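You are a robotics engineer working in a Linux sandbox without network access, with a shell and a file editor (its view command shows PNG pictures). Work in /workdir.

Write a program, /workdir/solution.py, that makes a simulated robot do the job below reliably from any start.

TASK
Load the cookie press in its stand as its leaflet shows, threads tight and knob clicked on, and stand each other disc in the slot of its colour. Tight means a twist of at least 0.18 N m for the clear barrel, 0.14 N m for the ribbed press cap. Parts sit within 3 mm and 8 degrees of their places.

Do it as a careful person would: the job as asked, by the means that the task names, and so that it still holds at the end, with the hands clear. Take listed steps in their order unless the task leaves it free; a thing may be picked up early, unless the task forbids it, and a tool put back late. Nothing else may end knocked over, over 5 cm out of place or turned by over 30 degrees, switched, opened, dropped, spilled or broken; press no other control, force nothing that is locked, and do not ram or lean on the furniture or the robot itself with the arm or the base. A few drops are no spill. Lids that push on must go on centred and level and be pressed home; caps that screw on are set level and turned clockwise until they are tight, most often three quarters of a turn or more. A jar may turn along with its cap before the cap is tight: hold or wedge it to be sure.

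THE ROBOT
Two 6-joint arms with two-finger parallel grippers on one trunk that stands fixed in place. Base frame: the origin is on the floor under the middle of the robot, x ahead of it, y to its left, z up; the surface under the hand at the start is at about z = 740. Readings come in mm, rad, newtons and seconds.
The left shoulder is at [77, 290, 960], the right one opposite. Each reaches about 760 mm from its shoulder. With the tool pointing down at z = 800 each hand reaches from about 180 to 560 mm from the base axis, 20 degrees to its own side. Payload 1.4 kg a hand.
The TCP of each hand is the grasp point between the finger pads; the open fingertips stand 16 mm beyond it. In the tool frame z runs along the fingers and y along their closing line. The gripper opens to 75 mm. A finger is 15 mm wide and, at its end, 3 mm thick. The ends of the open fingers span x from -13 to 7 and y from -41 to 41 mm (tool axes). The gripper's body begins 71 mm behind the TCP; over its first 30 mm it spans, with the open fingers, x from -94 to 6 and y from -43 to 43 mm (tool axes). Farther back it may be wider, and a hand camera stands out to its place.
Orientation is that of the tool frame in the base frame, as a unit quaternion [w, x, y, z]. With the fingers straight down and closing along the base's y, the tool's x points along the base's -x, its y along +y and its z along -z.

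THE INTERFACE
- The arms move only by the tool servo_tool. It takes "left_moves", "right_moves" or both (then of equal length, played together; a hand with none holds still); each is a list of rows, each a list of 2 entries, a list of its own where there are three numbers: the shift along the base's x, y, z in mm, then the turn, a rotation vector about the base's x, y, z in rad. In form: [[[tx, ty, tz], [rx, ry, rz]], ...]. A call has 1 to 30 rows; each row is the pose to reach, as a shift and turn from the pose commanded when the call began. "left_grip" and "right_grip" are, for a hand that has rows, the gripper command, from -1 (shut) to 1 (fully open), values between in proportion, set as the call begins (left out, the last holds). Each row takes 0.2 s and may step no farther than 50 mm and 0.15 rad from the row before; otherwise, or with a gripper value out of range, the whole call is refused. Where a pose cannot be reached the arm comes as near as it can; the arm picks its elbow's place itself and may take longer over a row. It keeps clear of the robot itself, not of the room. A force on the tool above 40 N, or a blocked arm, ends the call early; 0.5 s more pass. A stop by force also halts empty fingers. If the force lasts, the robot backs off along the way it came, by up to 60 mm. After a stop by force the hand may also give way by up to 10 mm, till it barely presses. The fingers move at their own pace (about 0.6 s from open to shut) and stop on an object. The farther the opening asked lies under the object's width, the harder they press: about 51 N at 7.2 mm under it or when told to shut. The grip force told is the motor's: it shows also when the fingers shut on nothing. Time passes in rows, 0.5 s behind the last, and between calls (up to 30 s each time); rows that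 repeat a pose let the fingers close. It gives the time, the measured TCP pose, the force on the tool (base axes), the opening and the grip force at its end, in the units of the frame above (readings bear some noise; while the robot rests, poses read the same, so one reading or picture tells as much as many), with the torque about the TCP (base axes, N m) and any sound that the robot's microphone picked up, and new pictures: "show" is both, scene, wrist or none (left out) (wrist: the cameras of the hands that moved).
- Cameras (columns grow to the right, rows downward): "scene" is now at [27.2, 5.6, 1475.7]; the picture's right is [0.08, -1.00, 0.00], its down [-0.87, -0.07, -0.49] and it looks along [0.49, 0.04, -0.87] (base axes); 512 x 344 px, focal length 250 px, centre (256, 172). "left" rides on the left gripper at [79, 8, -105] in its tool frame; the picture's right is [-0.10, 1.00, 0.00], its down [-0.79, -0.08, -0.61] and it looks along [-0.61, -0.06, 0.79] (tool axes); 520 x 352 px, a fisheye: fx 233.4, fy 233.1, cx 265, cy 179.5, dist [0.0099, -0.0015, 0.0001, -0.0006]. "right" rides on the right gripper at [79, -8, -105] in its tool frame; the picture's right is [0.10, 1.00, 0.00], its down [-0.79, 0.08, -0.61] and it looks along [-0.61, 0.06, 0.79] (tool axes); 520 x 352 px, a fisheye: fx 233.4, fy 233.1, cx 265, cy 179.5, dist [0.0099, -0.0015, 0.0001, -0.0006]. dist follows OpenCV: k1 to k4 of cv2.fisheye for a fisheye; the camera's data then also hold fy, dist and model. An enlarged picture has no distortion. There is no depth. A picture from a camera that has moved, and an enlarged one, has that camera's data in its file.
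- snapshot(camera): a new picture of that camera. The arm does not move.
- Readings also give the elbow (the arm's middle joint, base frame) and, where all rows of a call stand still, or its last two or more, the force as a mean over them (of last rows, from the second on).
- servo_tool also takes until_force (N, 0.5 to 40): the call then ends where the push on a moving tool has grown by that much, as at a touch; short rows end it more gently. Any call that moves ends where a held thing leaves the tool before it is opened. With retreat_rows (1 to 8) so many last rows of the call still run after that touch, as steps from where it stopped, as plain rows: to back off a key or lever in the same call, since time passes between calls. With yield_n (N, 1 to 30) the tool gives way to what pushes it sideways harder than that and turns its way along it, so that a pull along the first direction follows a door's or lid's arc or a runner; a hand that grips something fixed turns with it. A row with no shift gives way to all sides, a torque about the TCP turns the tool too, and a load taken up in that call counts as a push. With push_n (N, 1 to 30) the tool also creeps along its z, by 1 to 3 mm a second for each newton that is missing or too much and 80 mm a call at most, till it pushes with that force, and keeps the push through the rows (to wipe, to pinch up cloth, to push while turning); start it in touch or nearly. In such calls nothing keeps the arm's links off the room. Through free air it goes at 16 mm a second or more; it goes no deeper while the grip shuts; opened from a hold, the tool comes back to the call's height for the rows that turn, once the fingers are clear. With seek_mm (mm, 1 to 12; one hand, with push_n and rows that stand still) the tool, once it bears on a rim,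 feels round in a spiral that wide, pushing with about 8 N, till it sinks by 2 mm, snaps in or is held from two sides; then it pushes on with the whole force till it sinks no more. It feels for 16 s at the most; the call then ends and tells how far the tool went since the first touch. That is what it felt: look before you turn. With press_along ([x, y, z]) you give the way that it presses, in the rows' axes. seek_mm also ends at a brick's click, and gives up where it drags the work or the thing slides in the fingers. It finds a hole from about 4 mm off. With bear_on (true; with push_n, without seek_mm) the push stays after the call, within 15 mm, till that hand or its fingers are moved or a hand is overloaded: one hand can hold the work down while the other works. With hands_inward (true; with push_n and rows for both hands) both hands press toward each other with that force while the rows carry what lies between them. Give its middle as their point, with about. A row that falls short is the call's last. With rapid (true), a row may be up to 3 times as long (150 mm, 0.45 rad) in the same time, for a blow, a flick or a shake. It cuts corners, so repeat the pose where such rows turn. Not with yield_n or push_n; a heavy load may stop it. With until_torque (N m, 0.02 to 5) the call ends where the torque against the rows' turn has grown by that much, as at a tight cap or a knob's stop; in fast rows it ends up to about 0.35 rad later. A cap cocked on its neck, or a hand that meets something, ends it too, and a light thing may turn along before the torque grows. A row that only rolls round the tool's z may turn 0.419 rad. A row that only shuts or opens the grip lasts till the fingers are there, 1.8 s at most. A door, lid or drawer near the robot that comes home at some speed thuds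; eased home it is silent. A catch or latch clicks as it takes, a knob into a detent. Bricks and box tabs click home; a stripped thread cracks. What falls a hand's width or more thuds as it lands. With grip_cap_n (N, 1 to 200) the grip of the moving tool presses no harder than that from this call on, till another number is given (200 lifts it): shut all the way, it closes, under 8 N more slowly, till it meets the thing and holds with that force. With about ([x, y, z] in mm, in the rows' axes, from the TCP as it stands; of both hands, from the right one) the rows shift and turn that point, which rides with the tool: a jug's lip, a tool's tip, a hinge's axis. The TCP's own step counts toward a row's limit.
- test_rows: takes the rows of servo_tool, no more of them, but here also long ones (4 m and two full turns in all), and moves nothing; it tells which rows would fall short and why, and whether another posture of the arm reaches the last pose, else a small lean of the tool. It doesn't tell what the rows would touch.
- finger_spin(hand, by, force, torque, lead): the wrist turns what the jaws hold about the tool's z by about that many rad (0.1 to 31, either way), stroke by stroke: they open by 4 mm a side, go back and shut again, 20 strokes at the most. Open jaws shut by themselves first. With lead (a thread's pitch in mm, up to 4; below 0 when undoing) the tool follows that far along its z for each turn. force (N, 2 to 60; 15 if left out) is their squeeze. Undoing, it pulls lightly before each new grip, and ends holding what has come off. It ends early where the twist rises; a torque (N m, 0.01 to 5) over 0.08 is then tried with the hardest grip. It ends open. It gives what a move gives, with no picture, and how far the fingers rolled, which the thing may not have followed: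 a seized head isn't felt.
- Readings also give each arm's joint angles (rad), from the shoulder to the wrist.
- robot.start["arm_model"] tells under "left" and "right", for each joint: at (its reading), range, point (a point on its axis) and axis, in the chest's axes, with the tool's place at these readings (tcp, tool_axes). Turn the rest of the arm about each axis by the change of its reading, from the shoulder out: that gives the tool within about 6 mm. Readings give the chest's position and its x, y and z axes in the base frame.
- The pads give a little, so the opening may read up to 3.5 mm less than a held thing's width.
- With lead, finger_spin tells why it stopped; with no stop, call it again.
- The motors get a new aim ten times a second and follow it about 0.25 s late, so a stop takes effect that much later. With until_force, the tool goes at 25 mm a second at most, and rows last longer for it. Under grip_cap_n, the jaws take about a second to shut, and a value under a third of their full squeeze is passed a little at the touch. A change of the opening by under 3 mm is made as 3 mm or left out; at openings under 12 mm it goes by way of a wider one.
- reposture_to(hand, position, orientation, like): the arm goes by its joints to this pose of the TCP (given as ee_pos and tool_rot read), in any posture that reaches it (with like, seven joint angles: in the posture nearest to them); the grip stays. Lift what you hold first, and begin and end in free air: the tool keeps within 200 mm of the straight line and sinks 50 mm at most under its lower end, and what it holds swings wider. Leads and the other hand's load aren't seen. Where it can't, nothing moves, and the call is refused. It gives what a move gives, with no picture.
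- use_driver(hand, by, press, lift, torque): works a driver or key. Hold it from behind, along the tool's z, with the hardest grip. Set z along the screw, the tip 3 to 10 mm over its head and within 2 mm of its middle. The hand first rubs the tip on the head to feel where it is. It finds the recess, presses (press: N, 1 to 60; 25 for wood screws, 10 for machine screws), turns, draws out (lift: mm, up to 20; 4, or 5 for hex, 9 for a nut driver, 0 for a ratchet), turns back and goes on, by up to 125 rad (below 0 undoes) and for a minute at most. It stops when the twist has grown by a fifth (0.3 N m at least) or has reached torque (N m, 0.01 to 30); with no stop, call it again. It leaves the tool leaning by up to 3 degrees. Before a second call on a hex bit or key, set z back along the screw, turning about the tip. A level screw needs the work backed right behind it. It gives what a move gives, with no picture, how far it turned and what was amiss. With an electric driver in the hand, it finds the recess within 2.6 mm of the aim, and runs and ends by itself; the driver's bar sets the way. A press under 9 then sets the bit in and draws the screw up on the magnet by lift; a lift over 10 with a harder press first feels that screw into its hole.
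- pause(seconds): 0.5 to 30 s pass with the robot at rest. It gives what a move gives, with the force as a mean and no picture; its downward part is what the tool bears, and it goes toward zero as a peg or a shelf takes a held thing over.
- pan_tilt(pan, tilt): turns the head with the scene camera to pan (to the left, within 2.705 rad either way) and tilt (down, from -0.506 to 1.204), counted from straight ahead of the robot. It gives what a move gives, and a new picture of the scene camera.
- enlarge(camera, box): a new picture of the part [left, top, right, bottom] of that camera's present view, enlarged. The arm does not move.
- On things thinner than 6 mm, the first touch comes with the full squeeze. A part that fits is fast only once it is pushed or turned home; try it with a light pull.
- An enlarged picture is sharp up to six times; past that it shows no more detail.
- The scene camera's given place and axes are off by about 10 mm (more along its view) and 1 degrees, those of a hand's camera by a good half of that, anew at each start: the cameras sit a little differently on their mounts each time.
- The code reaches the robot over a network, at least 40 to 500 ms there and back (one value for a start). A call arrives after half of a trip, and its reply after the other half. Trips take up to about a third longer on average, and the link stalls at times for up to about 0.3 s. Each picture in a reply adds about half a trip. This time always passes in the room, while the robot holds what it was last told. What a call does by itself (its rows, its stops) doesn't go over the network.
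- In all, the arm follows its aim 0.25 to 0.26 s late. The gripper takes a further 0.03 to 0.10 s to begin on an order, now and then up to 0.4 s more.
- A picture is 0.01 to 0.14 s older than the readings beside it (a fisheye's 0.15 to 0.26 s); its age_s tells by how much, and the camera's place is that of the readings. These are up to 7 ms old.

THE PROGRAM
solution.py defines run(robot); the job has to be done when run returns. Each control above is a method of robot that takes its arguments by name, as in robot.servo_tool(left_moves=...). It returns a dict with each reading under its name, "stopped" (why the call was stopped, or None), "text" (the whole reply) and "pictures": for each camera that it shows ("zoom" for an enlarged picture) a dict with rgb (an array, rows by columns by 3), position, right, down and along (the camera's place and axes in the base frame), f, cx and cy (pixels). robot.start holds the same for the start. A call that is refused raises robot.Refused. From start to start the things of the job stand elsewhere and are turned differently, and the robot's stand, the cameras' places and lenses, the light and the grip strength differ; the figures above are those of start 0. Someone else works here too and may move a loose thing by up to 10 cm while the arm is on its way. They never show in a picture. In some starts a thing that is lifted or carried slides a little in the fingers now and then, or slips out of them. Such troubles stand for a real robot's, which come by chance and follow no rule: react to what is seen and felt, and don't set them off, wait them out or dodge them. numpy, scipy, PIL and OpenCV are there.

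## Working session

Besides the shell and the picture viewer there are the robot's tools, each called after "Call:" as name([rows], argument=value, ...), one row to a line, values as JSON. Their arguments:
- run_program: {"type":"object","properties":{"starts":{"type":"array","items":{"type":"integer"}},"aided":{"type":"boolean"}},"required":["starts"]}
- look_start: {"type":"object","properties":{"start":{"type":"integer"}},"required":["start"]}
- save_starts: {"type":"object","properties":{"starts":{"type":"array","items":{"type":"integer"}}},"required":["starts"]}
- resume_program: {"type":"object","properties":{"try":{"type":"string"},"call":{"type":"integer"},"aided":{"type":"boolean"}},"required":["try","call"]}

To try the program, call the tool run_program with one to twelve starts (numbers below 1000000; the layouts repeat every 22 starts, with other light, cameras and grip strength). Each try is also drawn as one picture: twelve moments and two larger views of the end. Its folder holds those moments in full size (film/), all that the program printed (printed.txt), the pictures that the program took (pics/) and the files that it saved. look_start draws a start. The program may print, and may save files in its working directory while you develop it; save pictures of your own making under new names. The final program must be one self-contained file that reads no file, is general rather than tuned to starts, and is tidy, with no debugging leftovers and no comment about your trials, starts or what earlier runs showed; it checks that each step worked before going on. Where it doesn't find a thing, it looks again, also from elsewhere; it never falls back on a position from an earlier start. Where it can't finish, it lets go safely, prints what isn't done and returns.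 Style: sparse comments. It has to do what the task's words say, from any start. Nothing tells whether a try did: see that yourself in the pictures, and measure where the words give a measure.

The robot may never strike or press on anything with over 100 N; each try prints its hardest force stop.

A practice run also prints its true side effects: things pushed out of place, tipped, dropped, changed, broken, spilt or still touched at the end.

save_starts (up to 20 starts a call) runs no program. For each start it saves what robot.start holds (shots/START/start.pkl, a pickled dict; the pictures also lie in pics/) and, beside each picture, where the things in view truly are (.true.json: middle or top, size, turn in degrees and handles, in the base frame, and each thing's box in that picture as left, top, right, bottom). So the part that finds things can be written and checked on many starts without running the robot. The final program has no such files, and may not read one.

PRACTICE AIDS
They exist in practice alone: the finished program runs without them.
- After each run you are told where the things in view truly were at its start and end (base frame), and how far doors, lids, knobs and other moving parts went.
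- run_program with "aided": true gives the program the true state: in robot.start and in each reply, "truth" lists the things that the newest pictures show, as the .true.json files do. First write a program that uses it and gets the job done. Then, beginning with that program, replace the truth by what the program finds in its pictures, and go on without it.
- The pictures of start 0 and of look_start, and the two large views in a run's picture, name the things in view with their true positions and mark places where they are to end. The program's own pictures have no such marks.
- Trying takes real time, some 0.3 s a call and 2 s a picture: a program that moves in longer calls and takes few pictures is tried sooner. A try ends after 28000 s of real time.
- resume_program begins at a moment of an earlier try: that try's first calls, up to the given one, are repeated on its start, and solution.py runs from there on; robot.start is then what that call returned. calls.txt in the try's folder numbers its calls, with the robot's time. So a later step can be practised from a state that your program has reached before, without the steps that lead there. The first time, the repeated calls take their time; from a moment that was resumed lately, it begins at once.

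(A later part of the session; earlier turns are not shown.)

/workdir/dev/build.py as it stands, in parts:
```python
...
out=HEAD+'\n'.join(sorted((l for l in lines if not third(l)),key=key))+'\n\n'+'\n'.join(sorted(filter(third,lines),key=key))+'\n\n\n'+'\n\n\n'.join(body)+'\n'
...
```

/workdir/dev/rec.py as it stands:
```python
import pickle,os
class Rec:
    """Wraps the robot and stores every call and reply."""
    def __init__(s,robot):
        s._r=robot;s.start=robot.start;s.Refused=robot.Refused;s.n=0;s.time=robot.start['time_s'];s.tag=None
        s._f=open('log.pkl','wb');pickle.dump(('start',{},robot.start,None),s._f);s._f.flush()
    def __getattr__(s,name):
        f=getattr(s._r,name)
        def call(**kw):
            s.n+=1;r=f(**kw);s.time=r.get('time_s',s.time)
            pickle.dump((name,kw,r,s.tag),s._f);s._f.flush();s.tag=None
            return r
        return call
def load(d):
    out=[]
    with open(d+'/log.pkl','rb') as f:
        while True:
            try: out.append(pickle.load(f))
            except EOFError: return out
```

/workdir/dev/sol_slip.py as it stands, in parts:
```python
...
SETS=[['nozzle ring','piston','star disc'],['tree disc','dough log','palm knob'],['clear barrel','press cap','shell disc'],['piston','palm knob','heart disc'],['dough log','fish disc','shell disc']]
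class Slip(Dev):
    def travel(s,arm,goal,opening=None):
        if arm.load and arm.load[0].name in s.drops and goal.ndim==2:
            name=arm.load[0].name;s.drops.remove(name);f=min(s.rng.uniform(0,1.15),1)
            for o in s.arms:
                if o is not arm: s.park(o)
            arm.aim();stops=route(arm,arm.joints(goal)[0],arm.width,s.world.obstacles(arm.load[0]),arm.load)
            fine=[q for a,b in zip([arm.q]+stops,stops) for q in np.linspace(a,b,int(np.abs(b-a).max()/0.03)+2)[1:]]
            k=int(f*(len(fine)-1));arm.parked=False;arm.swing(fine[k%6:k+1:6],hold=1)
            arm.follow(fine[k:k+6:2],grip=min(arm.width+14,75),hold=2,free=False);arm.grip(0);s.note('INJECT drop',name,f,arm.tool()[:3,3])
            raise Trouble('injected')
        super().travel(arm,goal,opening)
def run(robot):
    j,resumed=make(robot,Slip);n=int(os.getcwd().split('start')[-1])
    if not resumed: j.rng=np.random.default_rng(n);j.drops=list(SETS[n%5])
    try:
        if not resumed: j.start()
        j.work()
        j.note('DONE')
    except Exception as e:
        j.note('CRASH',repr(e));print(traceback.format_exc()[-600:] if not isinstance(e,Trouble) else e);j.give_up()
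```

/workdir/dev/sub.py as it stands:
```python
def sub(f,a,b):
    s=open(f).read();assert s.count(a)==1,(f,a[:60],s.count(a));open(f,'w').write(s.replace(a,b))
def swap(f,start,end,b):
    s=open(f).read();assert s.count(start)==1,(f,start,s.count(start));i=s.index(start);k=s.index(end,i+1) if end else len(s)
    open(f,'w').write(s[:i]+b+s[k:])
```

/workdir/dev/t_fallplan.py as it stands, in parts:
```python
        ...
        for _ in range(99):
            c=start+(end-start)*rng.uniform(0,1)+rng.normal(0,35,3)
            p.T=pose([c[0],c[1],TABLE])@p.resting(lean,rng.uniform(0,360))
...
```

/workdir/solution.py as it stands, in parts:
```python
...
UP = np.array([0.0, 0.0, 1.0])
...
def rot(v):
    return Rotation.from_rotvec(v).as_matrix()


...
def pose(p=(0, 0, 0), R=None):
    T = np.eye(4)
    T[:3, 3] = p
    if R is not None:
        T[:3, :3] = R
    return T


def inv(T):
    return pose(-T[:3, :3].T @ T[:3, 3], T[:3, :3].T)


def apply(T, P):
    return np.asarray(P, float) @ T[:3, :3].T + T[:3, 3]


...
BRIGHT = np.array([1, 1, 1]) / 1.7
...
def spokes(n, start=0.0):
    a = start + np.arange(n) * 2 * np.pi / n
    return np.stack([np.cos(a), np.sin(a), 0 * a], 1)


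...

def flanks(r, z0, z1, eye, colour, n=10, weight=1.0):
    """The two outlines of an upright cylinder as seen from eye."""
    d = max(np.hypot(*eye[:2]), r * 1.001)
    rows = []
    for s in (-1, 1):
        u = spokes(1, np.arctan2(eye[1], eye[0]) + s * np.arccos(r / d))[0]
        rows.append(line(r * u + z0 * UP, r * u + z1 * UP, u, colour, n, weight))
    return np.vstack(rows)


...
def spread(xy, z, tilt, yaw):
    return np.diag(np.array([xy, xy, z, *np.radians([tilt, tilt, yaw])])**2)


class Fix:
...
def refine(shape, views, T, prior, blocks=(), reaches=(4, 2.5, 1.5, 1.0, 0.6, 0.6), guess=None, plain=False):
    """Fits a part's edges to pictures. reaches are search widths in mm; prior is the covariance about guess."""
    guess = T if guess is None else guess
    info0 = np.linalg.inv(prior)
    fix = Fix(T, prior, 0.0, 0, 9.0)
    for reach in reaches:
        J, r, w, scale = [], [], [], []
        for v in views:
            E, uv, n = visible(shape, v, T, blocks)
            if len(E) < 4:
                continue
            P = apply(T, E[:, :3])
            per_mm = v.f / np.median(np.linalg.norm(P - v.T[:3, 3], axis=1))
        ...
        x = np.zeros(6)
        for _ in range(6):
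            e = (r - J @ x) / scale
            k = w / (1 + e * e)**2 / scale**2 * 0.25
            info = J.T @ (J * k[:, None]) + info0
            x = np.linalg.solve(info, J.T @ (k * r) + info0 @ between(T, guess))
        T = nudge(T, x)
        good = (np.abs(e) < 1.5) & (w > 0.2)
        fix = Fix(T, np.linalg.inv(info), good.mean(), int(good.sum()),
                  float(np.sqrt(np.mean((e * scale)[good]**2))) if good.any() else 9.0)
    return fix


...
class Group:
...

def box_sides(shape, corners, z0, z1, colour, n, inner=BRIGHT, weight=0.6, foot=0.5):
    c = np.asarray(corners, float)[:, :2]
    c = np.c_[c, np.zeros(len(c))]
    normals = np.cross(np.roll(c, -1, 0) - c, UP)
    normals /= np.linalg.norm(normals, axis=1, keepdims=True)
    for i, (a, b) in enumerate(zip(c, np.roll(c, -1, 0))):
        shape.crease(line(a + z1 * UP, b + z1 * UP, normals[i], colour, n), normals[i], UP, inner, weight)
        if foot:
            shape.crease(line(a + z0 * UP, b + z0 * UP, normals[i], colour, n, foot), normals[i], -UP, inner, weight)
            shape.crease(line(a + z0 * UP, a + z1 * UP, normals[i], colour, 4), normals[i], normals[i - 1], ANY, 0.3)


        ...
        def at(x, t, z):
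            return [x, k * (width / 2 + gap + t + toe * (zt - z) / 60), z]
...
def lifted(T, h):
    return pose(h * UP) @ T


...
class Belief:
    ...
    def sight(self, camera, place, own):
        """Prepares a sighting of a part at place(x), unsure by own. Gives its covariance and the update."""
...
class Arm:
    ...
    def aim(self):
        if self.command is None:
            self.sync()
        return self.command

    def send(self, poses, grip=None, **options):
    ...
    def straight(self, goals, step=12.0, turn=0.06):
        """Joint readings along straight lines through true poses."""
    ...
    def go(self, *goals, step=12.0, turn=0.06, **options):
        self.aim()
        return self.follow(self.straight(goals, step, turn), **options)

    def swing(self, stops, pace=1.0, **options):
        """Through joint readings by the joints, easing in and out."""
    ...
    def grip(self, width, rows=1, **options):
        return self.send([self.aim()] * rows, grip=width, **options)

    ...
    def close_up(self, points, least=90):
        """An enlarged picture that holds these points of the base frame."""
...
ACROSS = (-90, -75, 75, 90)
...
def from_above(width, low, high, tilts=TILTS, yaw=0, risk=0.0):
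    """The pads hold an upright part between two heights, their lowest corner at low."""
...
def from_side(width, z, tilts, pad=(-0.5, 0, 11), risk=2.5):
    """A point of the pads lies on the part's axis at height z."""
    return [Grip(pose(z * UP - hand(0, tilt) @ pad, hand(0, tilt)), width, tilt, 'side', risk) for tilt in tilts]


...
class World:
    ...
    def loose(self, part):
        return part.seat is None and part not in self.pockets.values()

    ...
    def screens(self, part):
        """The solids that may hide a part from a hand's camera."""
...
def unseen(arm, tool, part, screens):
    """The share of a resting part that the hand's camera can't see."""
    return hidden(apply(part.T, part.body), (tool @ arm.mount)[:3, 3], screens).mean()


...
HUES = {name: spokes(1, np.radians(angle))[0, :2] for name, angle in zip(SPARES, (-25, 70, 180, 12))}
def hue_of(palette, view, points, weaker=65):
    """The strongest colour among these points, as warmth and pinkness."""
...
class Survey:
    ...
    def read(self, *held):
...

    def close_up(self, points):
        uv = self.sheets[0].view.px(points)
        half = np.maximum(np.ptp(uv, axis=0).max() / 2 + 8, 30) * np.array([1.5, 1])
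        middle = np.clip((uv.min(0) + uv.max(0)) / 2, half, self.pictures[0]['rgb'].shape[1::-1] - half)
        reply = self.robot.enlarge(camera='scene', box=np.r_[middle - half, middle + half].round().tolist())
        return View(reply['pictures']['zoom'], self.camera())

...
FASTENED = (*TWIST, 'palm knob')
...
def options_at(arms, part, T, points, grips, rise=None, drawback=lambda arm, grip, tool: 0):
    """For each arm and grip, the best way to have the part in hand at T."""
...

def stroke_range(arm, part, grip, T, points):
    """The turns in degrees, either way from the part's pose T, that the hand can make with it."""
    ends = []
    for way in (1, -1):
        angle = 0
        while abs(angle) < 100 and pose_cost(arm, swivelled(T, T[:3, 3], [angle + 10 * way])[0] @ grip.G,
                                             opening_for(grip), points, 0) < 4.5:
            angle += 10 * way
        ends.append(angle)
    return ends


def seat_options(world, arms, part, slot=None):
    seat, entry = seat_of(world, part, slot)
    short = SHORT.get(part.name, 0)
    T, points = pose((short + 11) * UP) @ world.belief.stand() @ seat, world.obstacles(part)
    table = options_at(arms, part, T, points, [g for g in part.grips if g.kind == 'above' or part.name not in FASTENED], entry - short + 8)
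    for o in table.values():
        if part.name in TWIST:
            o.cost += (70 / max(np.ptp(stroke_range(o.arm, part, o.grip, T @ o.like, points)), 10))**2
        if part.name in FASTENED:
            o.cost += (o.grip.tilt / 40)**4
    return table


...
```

```bash
cd /workdir && . dev/env; python3 dev/build.py >/dev/null; sed -n '578,626p;694,933p' solution.py; awk 'length>130 {print FILENAME": "FNR": "length}' src/*.py | head -0; awk 'length>130 {print FNR": "$0}' solution.py
```

```text
# ---- The arms

TABLE = 740.0
LOW = np.array([-2.3, -1.45, -1.5, -3.05, -1.48, -2.03])
HIGH = np.array([2.3, 2.0, 1.42, -0.06, 1.48, 2.03])
SAG = np.array([0.0, 0.0003, 0.002, 0.009, 0.009, 0.0])
STIFFNESS = np.array([80.0, 80, 80, 10, 10, 10])
DRAG = np.array([0, 1.5, 0, 0, 0, 0]) / 1000
PRESLIDE = np.array([6.0, 4, 4, 5, 4, 6]) / 1000
PLAY = np.array([1.5, 3.0, 3.0, 6.0, 4.0, 4.0]) / 1000
PLAY_SPAN = np.array([0.05, 0.35, 0.35, 0.3, 0.15, 0.1])
JOLT = np.array([1.5, 1.5, 1.5, 3.5, 3.5, 4.0]) / 1000
BACKLASH = 0.0023
WRIST_BEARS = 1.7


class Trouble(Exception):
    """A step didn't come out as it should."""


def gravity(side, q):
    T, points, axes = fk(side, q)
    masses = [(1.0, (points[1] + points[2]) / 2, 2), (0.9, (points[2] + points[3]) / 2, 3), (0.4, points[3], 4),
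              (0.35, points[4], 5), (0.75, points[4] + 70 * T[:3, 2], 6)]
    lever = np.array([sum(m * (c - points[j]) for m, c, k in masses if j < k) for j in range(6)])
    return 9.81e-3 * (np.cross(UP, lever) * axes).sum(1)


def jacobian(side, q):
    T, points, axes = fk(side, q)
    return np.vstack([np.cross(axes, T[:3, 3] - points).T, axes.T])


def pressing(side, q, force):
    """The lead of the joints that presses the tool down; what the wrist can't bear becomes a push outward."""
    J = jacobian(side, q)[:3] / 1000
    down, outward = -force * J[2], np.array([np.cos(q[0]), np.sin(q[0]), 0]) @ J
    excess = max(down[3] - WRIST_BEARS, 0)
    return (down + excess * outward / max(-outward[3], 0.1)) / STIFFNESS


def lifted(T, h):
    return pose(h * UP) @ T


def blend(A, B, t):
    return nudge(A, t * between(A, B))




class Arm:
    """One arm, moved and read in true coordinates."""

    def __init__(self, robot, side, belief):
        self.robot, self.side, self.belief = robot, side, belief
        self.sign = 1 if side == 'left' else -1
        self.aside = np.array([self.sign * 1.2, -0.25, 0.3, -0.12, 0, 0])
        self.q = self.command = None
        self.trail = [0.0]
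        self.take(robot.start)
        self.lens = View(robot.start['pictures'][side])
        self.mount = inv(self.read) @ self.lens.T
        self.lag = np.array([1, -1])[:, None] * np.array([7, 4, 10, 9, 7, 6]) / 1000
        self.way = np.zeros(6)
        self.load = self.palette = None
        self.parked = False

    def take(self, reply):
        w, *xyz = reply[self.side + '_tool_rot']
        self.read = pose(reply[self.side + '_ee_pos'], Rotation.from_quat([*xyz, w]).as_matrix())
        a = np.delete(reply[self.side + '_joint angles'], 2) - np.pi / 2 * np.array([0, 0, 1, 1, 1, 0])
        q = a * [-self.sign, 1, 1, 1, self.sign, self.sign]
        J = jacobian(self.side, q)[:3]
        q = q + J.T @ np.linalg.solve(J @ J.T + 200**2 * np.eye(3), self.read[:3, 3] - fk(self.side, q)[0][:3, 3])
        if self.q is not None:
            motor, q[0] = q[0], self.q[0]
            for back in self.trail:
                q[0] = np.clip(q[0], motor + back - BACKLASH, motor + back + BACKLASH)
            self.trail = [0.0]
            self.belief.travelled(self.side, q - self.q)
        self.q, self.width, self.reply = q, reply[self.side + '_width'], reply
        self.bend = SAG * gravity(self.side, q)
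        return reply

    def errors(self, x=None):
        e = (self.belief.x if x is None else x)[Belief.ARM[self.side]:][:18]
        return e[:6] + e[6:12], pose(e[12:15], rot(e[15:]))

    def tool(self, x=None):
        offset, end = self.errors(x)
        return fk(self.side, self.q + self.bend + offset)[0] @ end

    def camera(self, x=None):
        return self.tool(x) @ self.mount

    def tool_at(self, q, rough=False):
        offset, end = self.errors()
        return fk(self.side, q + (self.bend if rough else SAG * gravity(self.side, q)) + offset)[0] @ end

    def joints(self, T, rough=False):
        """Joint readings that put the tool truly at T, and the reach left over in mm."""
        offset, end = self.errors()
        q, spare = ik(self.side, T @ inv(end), 2.0)
        return q - offset - (self.bend if rough else SAG * gravity(self.side, q - offset)), spare

    def to_read(self, direction):
        return fk(self.side, self.q)[0][:3, :3] @ self.tool()[:3, :3].T @ direction

    def sync(self):
        """Makes the commanded pose known again."""
        T = fk(self.side, self.q)[0]
        x, y, z, w = Rotation.from_matrix(T[:3, :3]).as_quat()
        like = np.insert(self.q * [-self.sign, 1, 1, 1, self.sign, self.sign]
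                         + np.pi / 2 * np.array([0, 0, 1, 1, 1, 0]), 2, 0)
        try:
            self.take(self.robot.reposture_to(hand=self.side, position=T[:3, 3].tolist(),
                                              orientation=[float(a) for a in (w, x, y, z)], like=like.tolist()))
        except self.robot.Refused:
            pass
        self.command = T

    def aim(self):
        if self.command is None:
            self.sync()
        return self.command

    def send(self, poses, grip=None, **options):
        chain = [self.aim()]
        for T in poses:
            step = between(chain[-1], T)
            n = int(max(np.linalg.norm(step[:3]) / 48, np.linalg.norm(step[3:]) / 0.145)) + 1
            chain += [blend(chain[-1], T, k / n) for k in range(1, n + 1)]
        if grip is not None:
            options[self.side + '_grip'] = float(np.clip(grip / 37.5 - 1, -1, 1))
        for i in range(1, len(chain), 30):
            rows = [between(chain[i - 1], T).reshape(2, 3).tolist() for T in chain[i:i + 30]]
            reply = self.take(self.robot.servo_tool(**{self.side + '_moves': rows}, **options))
            if reply['stopped'] or 'out of reach' in reply['text']:
                self.command = None
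                return reply
        self.command = chain[-1]
        return reply

    def band(self, q):
        """How far each joint's command must lead it, up or down, before it slides."""
        return self.lag + np.array([[1], [-1]]) * DRAG * np.abs(gravity(self.side, q))

    def follow(self, path, hold=0, free=True, press=0.0, insist=False, **options):
        """Runs through joint readings, one a row, leading each joint by the lag that its friction causes."""
        lead, last, origin, poses = ik(self.side, self.aim())[0] - self.q, self.q, self.q, []
        if np.abs(lead).max() > 0.15:
            lead = np.zeros(6)
        for q, force in zip(path, np.broadcast_to(press, len(path))):
            high, low = self.band(q)
            change = (q - last) * (high - low) / PRESLIDE
            if insist:
                high, low = np.maximum(high, lead), np.minimum(low, lead)
            lead = np.clip(lead + change, low, high)
            self.way = np.clip(self.way + (q - last) / 0.006, -1, 1)
            poses.append(fk(self.side, np.clip(q + lead + pressing(self.side, q, force), LOW - 0.02, HIGH + 0.02))[0])
            last = q
        self.trail = [q[0] - last[0] for q in path[-30:]]
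        reply = self.send(poses + poses[-1:] * hold, **options)
        if free and hold and not np.any(press) and self.command is not None:
            for j in np.flatnonzero((np.abs(self.q - origin) > 0.008) & (np.abs(self.way) > 0.99)):
                self.lag[int(self.way[j] < 0), j] += 0.35 * np.clip(last[j] - self.q[j], -0.01, 0.01)
            self.lag[0] = np.maximum(self.lag[0], self.lag[1] + 0.002)
        return reply

    def relax(self):
        """Takes the strain off the joints, so that they don't creep on."""
        return self.send([fk(self.side, self.q + self.lag.mean(0))[0]])

    def straight(self, goals, step=12.0, turn=0.06):
        """Joint readings along straight lines through true poses."""
        path, last = [], self.tool()
        for T in goals:
            d = between(last, T)
            n = int(max(np.linalg.norm(d[:3]) / step, np.linalg.norm(d[3:]) / turn)) + 1
            path += [self.joints(blend(last, T, k / n))[0] for k in range(1, n + 1)]
            last = T
        return path

    def go(self, *goals, step=12.0, turn=0.06, **options):
        self.aim()
        return self.follow(self.straight(goals, step, turn), **options)

    def swing(self, stops, pace=1.0, **options):
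        """Through joint readings by the joints, easing in and out."""
        self.aim()
        fine = [self.q]
        for q in stops:
            fine += list(np.linspace(fine[-1], q, 21)[1:])
        poses = [fk(self.side, q)[0] for q in fine]
        steps = np.array([between(a, b) for a, b in zip(poses, poses[1:])])
        cost = np.r_[0, np.cumsum(np.maximum(np.linalg.norm(steps[:, :3], axis=1) / 40,
                                             np.linalg.norm(steps[:, 3:], axis=1) / 0.13) + 1e-6)] / pace
        n = int(cost[-1]) + 2
        ease = np.minimum(np.minimum(np.arange(n) + 1, n - np.arange(n)) / 2, 1)
        at = np.cumsum(ease) / ease.sum() * cost[-1]
        return self.follow(np.array([np.interp(at, cost, a) for a in np.array(fine).T]).T, **options)

    def dipped(self, point, z):
        """The joint readings at which the shoulder alone has brought a point of the tool to height z."""
        q = self.q.copy()
        for _ in range(3):
            p = apply(self.tool_at(q), point)
            _, places, axes = fk(self.side, q)
            q[1] += (z - p[2]) / np.cross(axes[1], p - places[1])[2]
        return q

    def poised(self, T, h):
        """The pose from which the shoulder alone lowers the tool by h, to T."""
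        q = self.joints(T)[0]
        q[1] += h / jacobian(self.side, q)[2, 1]
        return self.tool_at(q)

    def trim(self, point, goal, within, tries, dipping=False):
        """Brings a point of the tool over the goal, or onto the arc that dips to it, by the joints that stick least."""
        for left in range(tries, -1, -1):
            q = self.dipped(point, goal[2]) if dipping else self.q
            p = apply(self.tool_at(q), point)
            d = (goal - p)[:2]
            if np.linalg.norm(d) <= within or not left:
                return np.linalg.norm(d)
            _, places, axes = fk(self.side, q)
            dq = np.zeros(6)
            dq[[0, 3]] = np.linalg.lstsq(np.cross(axes, p - places)[[0, 3], :2].T, d, rcond=0.1)[0]
            self.follow([self.q + dq], hold=1, free=False, insist=True)

    def dip(self, point, z):
        """Lowers by the shoulder alone, whose arc stays true however it sticks and slips."""
        q = self.dipped(point, z)
        rows = int(abs(q[1] - self.q[1]) / 0.007) + 2
        return self.follow(np.linspace(self.q, q, rows)[1:], hold=2, free=False, insist=True)

    def grip(self, width, rows=1, **options):
        return self.send([self.aim()] * rows, grip=width, **options)

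    def view(self, picture):
        return View(picture, self.camera())

    def wide(self):
        return self.view(self.robot.snapshot(camera=self.side)['pictures'][self.side])

    def close_up(self, points, least=90):
        """An enlarged picture that holds these points of the base frame."""
        self.lens.T = self.camera()
        uv = self.lens.px(np.atleast_2d(points))
        half = np.clip(np.ptp(uv, axis=0).max() / 2 + 10, least / 2, 140)
        middle = np.clip((uv.min(0) + uv.max(0)) / 2, half, [self.lens.w - half, self.lens.h - half])
        box = np.r_[middle - half, middle + half].round().tolist()
        return self.view(self.robot.enlarge(camera=self.side, box=box)['pictures']['zoom'])

    def blocks(self):
        return placed(self.tool(), finger_blocks(self.width))

    def find_fingers(self):
        """Finds the fingers in the hand's own picture, which tells where its camera truly sits."""
        shape, tool = finger_shape(self.width), self.tool()
        view = self.close_up(apply(tool, [[0, -62, -25], [0, 62, -25], [0, 0, 42]]))
        starts = [s for depth in range(-40, 41, 4)
                  for s in slide(shape, view, pose(depth * view.T[:3, 2]) @ tool, 24, keep=1)]
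        fixes = [refine(shape, [view], T, spread(8, 8, 0.6, 0.6), reaches=(3, 2, 1, 0.6, 0.4, 0.4), guess=tool)
                 for _, T in sorted(starts, key=lambda s: -s[0])[:5]]
        best = max(fixes, key=lambda f: f.count)
        if best.support > 0.7:
            self.mount = inv(best.T) @ view.T
        return best.support > 0.7


def search(shape, view, T, prior, blocks=(), radius=None, others=(), plain=False, rough=False):
    """Fits a part that may be some way off its expected pose T, or off one of the others."""
    radius = radius or float(np.clip(3 * np.sqrt(np.linalg.eigvalsh(prior[:3, :3])[-1]), 7, 60))
    ray = view.rays([view.w / 2, view.h / 2])
    deep = np.sqrt(ray @ prior[:3, :3] @ ray)
    starts = sorted((s for S in (T, *others) for k in ((0, -1.3, 1.3) if deep > 1.5 else (0,))
                     for s in slide(shape, view, pose(k * deep * ray) @ S, radius, blocks, 2, plain)), key=lambda s: -s[0])
    reaches = [r for r in (6, 4, 2.5) if r < radius / 3] + ([3, 2.5] if rough else [1.8, 1.8, 1.2, 0.8, 0.5, 0.5])
    fixes = [refine(shape, [view], S, prior, blocks, reaches, T, plain)
             for score, S in starts[:4] if score > 0.7 * starts[0][0]]
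    return max(fixes, key=lambda f: f.count, default=Fix(T, prior, 0.0, 0, 9.0))


def swivelled(T, about, degrees):
    return [pose(about, rz(np.radians(a))) @ pose(-about) @ T for a in degrees]


1041:     ring.grips = from_above(56.5, 10.5, 21, yaw=30) + from_above(65, 10.5, 21, (44, 48, 52, -38, -46), risk=4) + from_side(65, 10.5, ACROSS)
1045:     barrel.grips = from_above(48, 74, 95) + from_side(48, 66, (-62, -54, -46, 46, 54, 62), (-1, 0, 8), 0) + from_side(48, 50, ACROSS)
1403:                                               (2 * (half + reach) + 1,) * 2, tuple(at.round() + 1)) for m in (share + 0.5 * self.taken, ground)]
1841:     table = options_at(arms, part, T, points, [g for g in part.grips if g.kind == 'above' or part.name not in FASTENED], entry - short + 8)
1901:     if part.name in HUES and (part.astray or not stops) and world.rest is not None and not any(map(world.on_rest, world.parts.values())):
2072:             prior, update = self.belief.sight(arm.camera, lambda x: guess, spread(unsure, 0.3 + lean / 4 + unsure / 10, lean, unsure))
2086:                 guesses += [pose(T[:3, 3], rot(a * np.cross(T[:3, 2], UP))) @ pose(R=T[:3, :3]) for T in guesses for a in (0.25, 0.5)]
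2171:             there = put_there or hue_of(arm.palette, view, apply(T, np.vstack([spokes(16) * r + 50 * UP for r in (5, 10, 14)])), 0)[0] > 0.3
2228:         if self.world.loose(part) and not part.examined and unseen(arm, lifted(planned, rise), part, self.world.screens(part)) > 0.4:
```

```bash
cd /workdir && . dev/env; grep -n "rms\|pace\|rows=\|least\|turn=" src/*.py | cut -c1-170; grep -n "\.rms" dev/devjob.py dev/bundle.py; python3 - <<'E'
import ast,re
src=open('/workdir/solution.py').read();tree=ast.parse(src)
calls={}
for n in ast.walk(tree):
    if isinstance(n,ast.Call):
        name=n.func.attr if isinstance(n.func,ast.Attribute) else getattr(n.func,'id',None)
        calls.setdefault(name,[]).append(n)
for c in [tree]+[n for n in tree.body if isinstance(n,ast.ClassDef)]:
  for f in c.body:
    if isinstance(f,ast.FunctionDef):
        args=[a.arg for a in f.args.args if a.arg!='self'];nd=len(f.args.defaults)
        name=c.name if f.name=='__init__' else f.name
        body={n.id for n in ast.walk(f) if isinstance(n,ast.Name)}
        for i,a in enumerate(args):
            if a not in body: print('arg never read',name,a)
            if i>=len(args)-nd and not any(len(k.args)>i or any(w.arg==a for w in k.keywords) for k in calls.get(name,[])) and not name.endswith(('_shape','outline')): print('default only',name,a)
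        st={n.id for n in ast.walk(f) if isinstance(n,ast.Name) and isinstance(n.ctx,ast.Store)};ld={n.id for n in ast.walk(f) if isinstance(n,ast.Name) and isinstance(n.ctx,ast.Load)}
        if st-ld-{'_'}: print('unused local',name,st-ld-{'_'})
st={n.attr for n in ast.walk(tree) if isinstance(n,ast.Attribute) and isinstance(n.ctx,ast.Store)};ld={n.attr for n in ast.walk(tree) if isinstance(n,ast.Attribute) and isinstance(n.ctx,ast.Load)}
print('attrs never read',st-ld)
E
```

```text
src/arm.py:51:    """Kalman filter over the errors of both arms and of the head camera, and over the stand's place."""
src/arm.py:242:    def straight(self, goals, step=12.0, turn=0.06):
src/arm.py:252:    def go(self, *goals, step=12.0, turn=0.06, **options):
src/arm.py:256:    def swing(self, stops, pace=1.0, **options):
src/arm.py:261:            fine += list(np.linspace(fine[-1], q, 21)[1:])
src/arm.py:265:                                             np.linalg.norm(steps[:, 3:], axis=1) / 0.13) + 1e-6)] / pace
src/arm.py:287:        """Brings a point of the tool over the goal, or onto the arc that dips to it, by the joints that stick least."""
src/arm.py:303:        return self.follow(np.linspace(self.q, q, rows)[1:], hold=2, free=False, insist=True)
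src/arm.py:305:    def grip(self, width, rows=1, **options):
src/arm.py:314:    def close_up(self, points, least=90):
src/arm.py:317:        uv = self.lens.px(np.atleast_2d(points))
src/arm.py:318:        half = np.clip(np.ptp(uv, axis=0).max() / 2 + 10, least / 2, 140)
src/fit.py:16:    P = np.atleast_2d(P)
src/fit.py:23:    t = np.linspace(0.08, 0.92, n)[:, None]
src/fit.py:158:    def __init__(self, T, cov, support, count, rms):
src/fit.py:159:        self.T, self.cov, self.support, self.count, self.rms = T, cov, support, count, rms
src/fit.py:212:    pick = np.linspace(0, len(E) - 1, min(len(E), 160)).astype(int)
src/job.py:14:        self.arms = [Arm(robot, side, self.belief) for side in ('left', 'right')]
src/job.py:25:        for other in self.arms:
src/job.py:47:        for arm in self.arms:
src/job.py:51:            if self.survey.read(*(arm.load[0] for arm in self.arms if arm.load)):
src/job.py:57:        for arm in self.arms:
src/job.py:67:        """Each hand looks at the stand from two sides, which ties the arms and the head to it."""
src/job.py:68:        for arm in self.arms:
src/job.py:183:        for arm, yaw, tilt in product(self.arms, range(-120, 121, 10), range(-12, 40, 12)):
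src/job.py:251:        for arm, turn in product(self.arms, (-40, 40)):
src/job.py:462:            angles = np.linspace(state()[0], to, int(abs(to - state()[0]) / step) + 2)[1:]
src/job.py:512:        for arm in self.arms:
src/job.py:530:        arm = next((a for a in self.arms if a.load), None)
src/job.py:535:        if arm is None and not aside and part.name in STACK and (others := in_the_way(self.world, self.arms, part)):
src/job.py:537:        move = plan_move(self.world, self.arms, part, arm and {(arm, self.taken.grip): self.taken}, aside)
src/job.py:592:        hindered = {p: hindrance(world, self.arms, p) for p in world.pockets.values()}
src/job.py:596:                if spare.astray and spare.seat is None and plan_move(world, self.arms, spare, aside=True).slot is not None:
src/job.py:601:        move = Move({}, {}) if spare.T is None else plan_move(self.world, self.arms, spare)
src/job.py:613:        for arm in self.arms:
src/job.py:620:        for spot, yaw, tilt in product(free_spots(self.world, self.arms, part, 50), range(-90, 91, 30), (0, 20, 40)):
src/job.py:629:        for arm in self.arms:
src/plan.py:32:def options_at(arms, part, T, points, grips, rise=None, drawback=lambda arm, grip, tool: 0):
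src/plan.py:35:    for arm in arms:
src/plan.py:51:def take_options(world, arms, part, points):
src/plan.py:61:    return options_at(arms, part, part.T, points, part.grips, drawback=drawback)
src/plan.py:76:def seat_options(world, arms, part, slot=None):
src/plan.py:80:    table = options_at(arms, part, T, points, [g for g in part.grips if g.kind == 'above' or part.name not in FASTENED], entry - short + 8)
src/plan.py:89:def free_spots(world, arms, part, radius):
src/plan.py:90:    """A few open places on the table: one for both arms, and one nearer to each."""
src/plan.py:96:    far = [((np.linalg.norm((grid - SH[a.side])[:, :2], axis=1) - 400) / 90)**2 for a in arms]
src/plan.py:127:def stops_for(world, arms, part, points, any_way):
src/plan.py:132:        stops = [(seat_options(world, arms, part, k), dict(slot=k, extra=3.5 + 3 * (owners[k].seat is not None)))
src/plan.py:138:    places = [free_spots(world, arms, part, part.radius + extra) for extra in (0, 30)]
src/plan.py:142:    return stops + [(options_at(arms, part, T, points, part.grips), dict(spot=T, extra=3.5)) for T in spots]
src/plan.py:145:def plan_move(world, arms, part, here=None, aside=False):
src/plan.py:148:    here = here or take_options(world, arms, part, points)
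src/plan.py:150:        lying = cheapest(Move(here, stop, **kind) for stop, kind in stops_for(world, arms, part, points, True)
src/plan.py:154:    there = seat_options(world, arms, part)
src/plan.py:158:            stops = stops_for(world, arms, part, points, any_way)
src/plan.py:167:def hindrance(world, arms, part):
src/plan.py:172:    free, later = (min((o.cost for o in options_at(arms, part, part.T, P, part.grips[:1]).values()), default=99)
src/plan.py:177:def in_the_way(world, arms, part):
src/plan.py:180:        options = options_at(arms, part, part.T, world.obstacles(part, *gone), part.grips).values()
src/survey.py:292:            board = np.array([(-6 + 152 * a, y, 262 * a) for a in np.linspace(0, 1, 22) for y in np.linspace(-215, 215, 30)])
src/world.py:7:    rings = [(r, z) for z in np.linspace(z0, z1, int((z1 - z0) / gap) + 2)] + [(a, z1) for a in np.arange(0, r - 3, gap)]
src/world.py:12:    axes = [np.linspace(a, b, int(np.ceil((b - a) / gap)) + 1) for a, b in zip(low, high)]
src/world.py:329:        fine = [q for a, b in zip(stops, stops[1:]) for q in np.linspace(a, b, int(np.abs(b - a).max() / 0.04) + 2)[1:]]
default only flanks weight
default only box_sides inner
default only shell gap
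arg never read stroke_range part
default only stand x
default only swing pace
default only grip rows
default only close_up least
default only Move extra
default only Move spot
default only Move slot
attrs never read {'reply', 'blurred', 'rms'}
```

```bash
cd /workdir && . dev/env; python3 - <<'E'
from sub import sub
F,A,W,S,P,J,H=('src/%s.py'%m for m in 'fit arm world survey plan job shape'.split())
sub(F,'''    def __init__(self, T, cov, support, count, rms):
        self.T, self.cov, self.support, self.count, self.rms = T, cov, support, count, rms
''','''    """A fitted pose with its covariance, and the share and number of the edge points that bear it out."""

    def __init__(self, T, cov, support=0.0, count=0):
        self.T, self.cov, self.support, self.count = T, cov, support, count
''')
sub(F,"fix = Fix(T, prior, 0.0, 0, 9.0)","fix = Fix(T, prior)")
sub(F,'''        fix = Fix(T, np.linalg.inv(info), good.mean(), int(good.sum()),
                  float(np.sqrt(np.mean((e * scale)[good]**2))) if good.any() else 9.0)
''','''        fix = Fix(T, np.linalg.inv(info), good.mean(), int(good.sum()))
''')
sub(F,"def flanks(r, z0, z1, eye, colour, n=10, weight=1.0):","def flanks(r, z0, z1, eye, colour, n):")
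sub(F,"u, colour, n, weight))\n    return np.vstack(rows)","u, colour, n))\n    return np.vstack(rows)")
sub(A,"default=Fix(T, prior, 0.0, 0, 9.0))","default=Fix(T, prior))")
sub(A,"def swing(self, stops, pace=1.0, **options):","def swing(self, stops, **options):")
sub(A,"+ 1e-6)] / pace","+ 1e-6)]")
sub(A,'''    def grip(self, width, rows=1, **options):
        return self.send([self.aim()] * rows, grip=width, **options)''','''    def grip(self, width, **options):
        return self.send([self.aim()], grip=width, **options)''')
sub(A,"def close_up(self, points, least=90):","def close_up(self, points):")
sub(A,"+ 10, least / 2, 140)","+ 10, 45, 140)")
sub(A,"def straight(self, goals, step=12.0, turn=0.06):","def straight(self, goals, step):")
sub(A,"np.linalg.norm(d[3:]) / turn)) + 1","np.linalg.norm(d[3:]) / 0.06)) + 1")
sub(A,"def go(self, *goals, step=12.0, turn=0.06, **options):","def go(self, *goals, step=12.0, **options):")
sub(A,"self.straight(goals, step, turn)","self.straight(goals, step)")
sub(A,"TABLE = 740.0\n","TABLE = 740.0\n# for each joint: its range, how it yields to a load, how its friction holds it back, and its play\n")
sub(H,"def box_sides(shape, corners, z0, z1, colour, n, inner=BRIGHT, weight=0.6, foot=0.5):","def box_sides(shape, corners, z0, z1, colour, n, weight=0.6, foot=0.5):")
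sub(H,"normals[i], UP, inner, weight)","normals[i], UP, BRIGHT, weight)")
sub(H,"normals[i], -UP, inner, weight)","normals[i], -UP, BRIGHT, weight)")
sub(P,"def stroke_range(arm, part, grip, T, points):","def stroke_range(arm, grip, T, points):")
sub(P,"stroke_range(o.arm, part, o.grip,","stroke_range(o.arm, o.grip,")
sub(J,"stroke_range(arm, part, grip,","stroke_range(arm, grip,")
sub(W,'''    ring.grips = from_above(56.5, 10.5, 21, yaw=30) + from_above(65, 10.5, 21, (44, 48, 52, -38, -46), risk=4) + from_side(65, 10.5, ACROSS)
''','''    ring.grips = from_above(56.5, 10.5, 21, yaw=30) + from_above(65, 10.5, 21, (44, 48, 52, -38, -46), risk=4)
    ring.grips += from_side(65, 10.5, ACROSS)
''')
sub(W,'''    barrel.grips = from_above(48, 74, 95) + from_side(48, 66, (-62, -54, -46, 46, 54, 62), (-1, 0, 8), 0) + from_side(48, 50, ACROSS)
''','''    barrel.grips = from_above(48, 74, 95) + from_side(48, 66, (-62, -54, -46, 46, 54, 62), (-1, 0, 8), 0)
    barrel.grips += from_side(48, 50, ACROSS)
''')
sub(S,'''                                              (2 * (half + reach) + 1,) * 2, tuple(at.round() + 1)) for m in (share + 0.5 * self.taken, ground)]
''','''                                              (2 * (half + reach) + 1,) * 2, tuple(at.round() + 1))
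                            for m in (share + 0.5 * self.taken, ground)]
''')
sub(P,'''    table = options_at(arms, part, T, points, [g for g in part.grips if g.kind == 'above' or part.name not in FASTENED], entry - short + 8)
''','''    grips = [g for g in part.grips if g.kind == 'above' or part.name not in FASTENED]
    table = options_at(arms, part, T, points, grips, entry - short + 8)
''')
sub(P,'''    if part.name in HUES and (part.astray or not stops) and world.rest is not None and not any(map(world.on_rest, world.parts.values())):
''','''    rest_free = world.rest is not None and not any(map(world.on_rest, world.parts.values()))
    if part.name in HUES and (part.astray or not stops) and rest_free:
''')
sub(J,'''            prior, update = self.belief.sight(arm.camera, lambda x: guess, spread(unsure, 0.3 + lean / 4 + unsure / 10, lean, unsure))
''','''            own = spread(unsure, 0.3 + lean / 4 + unsure / 10, lean, unsure)
            prior, update = self.belief.sight(arm.camera, lambda x: guess, own)
''')
sub(J,'''                guesses += [pose(T[:3, 3], rot(a * np.cross(T[:3, 2], UP))) @ pose(R=T[:3, :3]) for T in guesses for a in (0.25, 0.5)]
''','''                guesses += [pose(T[:3, 3], rot(a * np.cross(T[:3, 2], UP)) @ T[:3, :3]) for T in guesses for a in (0.25, 0.5)]
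''')
sub(J,'''            there = put_there or hue_of(arm.palette, view, apply(T, np.vstack([spokes(16) * r + 50 * UP for r in (5, 10, 14)])), 0)[0] > 0.3
''','''            top = apply(T, np.vstack([spokes(16) * r + 50 * UP for r in (5, 10, 14)]))
            there = put_there or hue_of(arm.palette, view, top, 0)[0] > 0.3
''')
sub(J,'''        if self.world.loose(part) and not part.examined and unseen(arm, lifted(planned, rise), part, self.world.screens(part)) > 0.4:
''','''        blind = unseen(arm, lifted(planned, rise), part, self.world.screens(part)) > 0.4
        if blind and self.world.loose(part) and not part.examined:
''')
E
grep -n "box_sides(" src/*.py; grep -n "straight(" src/*.py; python3 dev/build.py; python3 -c "import ast;ast.parse(open('solution.py').read())"; python3 -m pyflakes solution.py 2>&1 | head
```

```text
src/shape.py:44:def box_sides(shape, corners, z0, z1, colour, n, weight=0.6, foot=0.5):
src/shape.py:58:    box_sides(s, hexagon(flats, 0), 0, h, RED, 8, weight=1.0)
src/shape.py:172:    box_sides(s, rectangle(140, 48), 0, DECK, COOL, 14, weight=0.4, foot=0)
src/survey.py:169:    box_sides(s, rectangle(72, 32), 0, 18, BLUE, 14, weight=0.7)
src/arm.py:243:    def straight(self, goals, step):
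src/arm.py:255:        return self.follow(self.straight(goals, step), **options)
twice: set()
unused: []
long lines: 0 lines: 2579
python3.13: No module named pyflakes
```

```bash
cd /workdir && . dev/env; python3 - <<'E'
from sub import sub
t=open('dev/sol_slip.py').read().split('\n')
t[2]="SETS=[['nozzle ring','piston'],['tree disc','palm knob'],['clear barrel','shell disc'],['dough log','press cap'],['clear barrel','heart disc'],['tree disc','star disc']]"
open('dev/sol_slip.py','w').write('\n'.join(t).replace('SETS[n%5]','SETS[n%len(SETS)]').replace('uniform(0,1.15)','uniform(0,1)'))
E
cp dev/sol_slip.py solution.py; rm -rf /tmp/src_044; cp -r src /tmp/src_044
```

```text
(no output)
```

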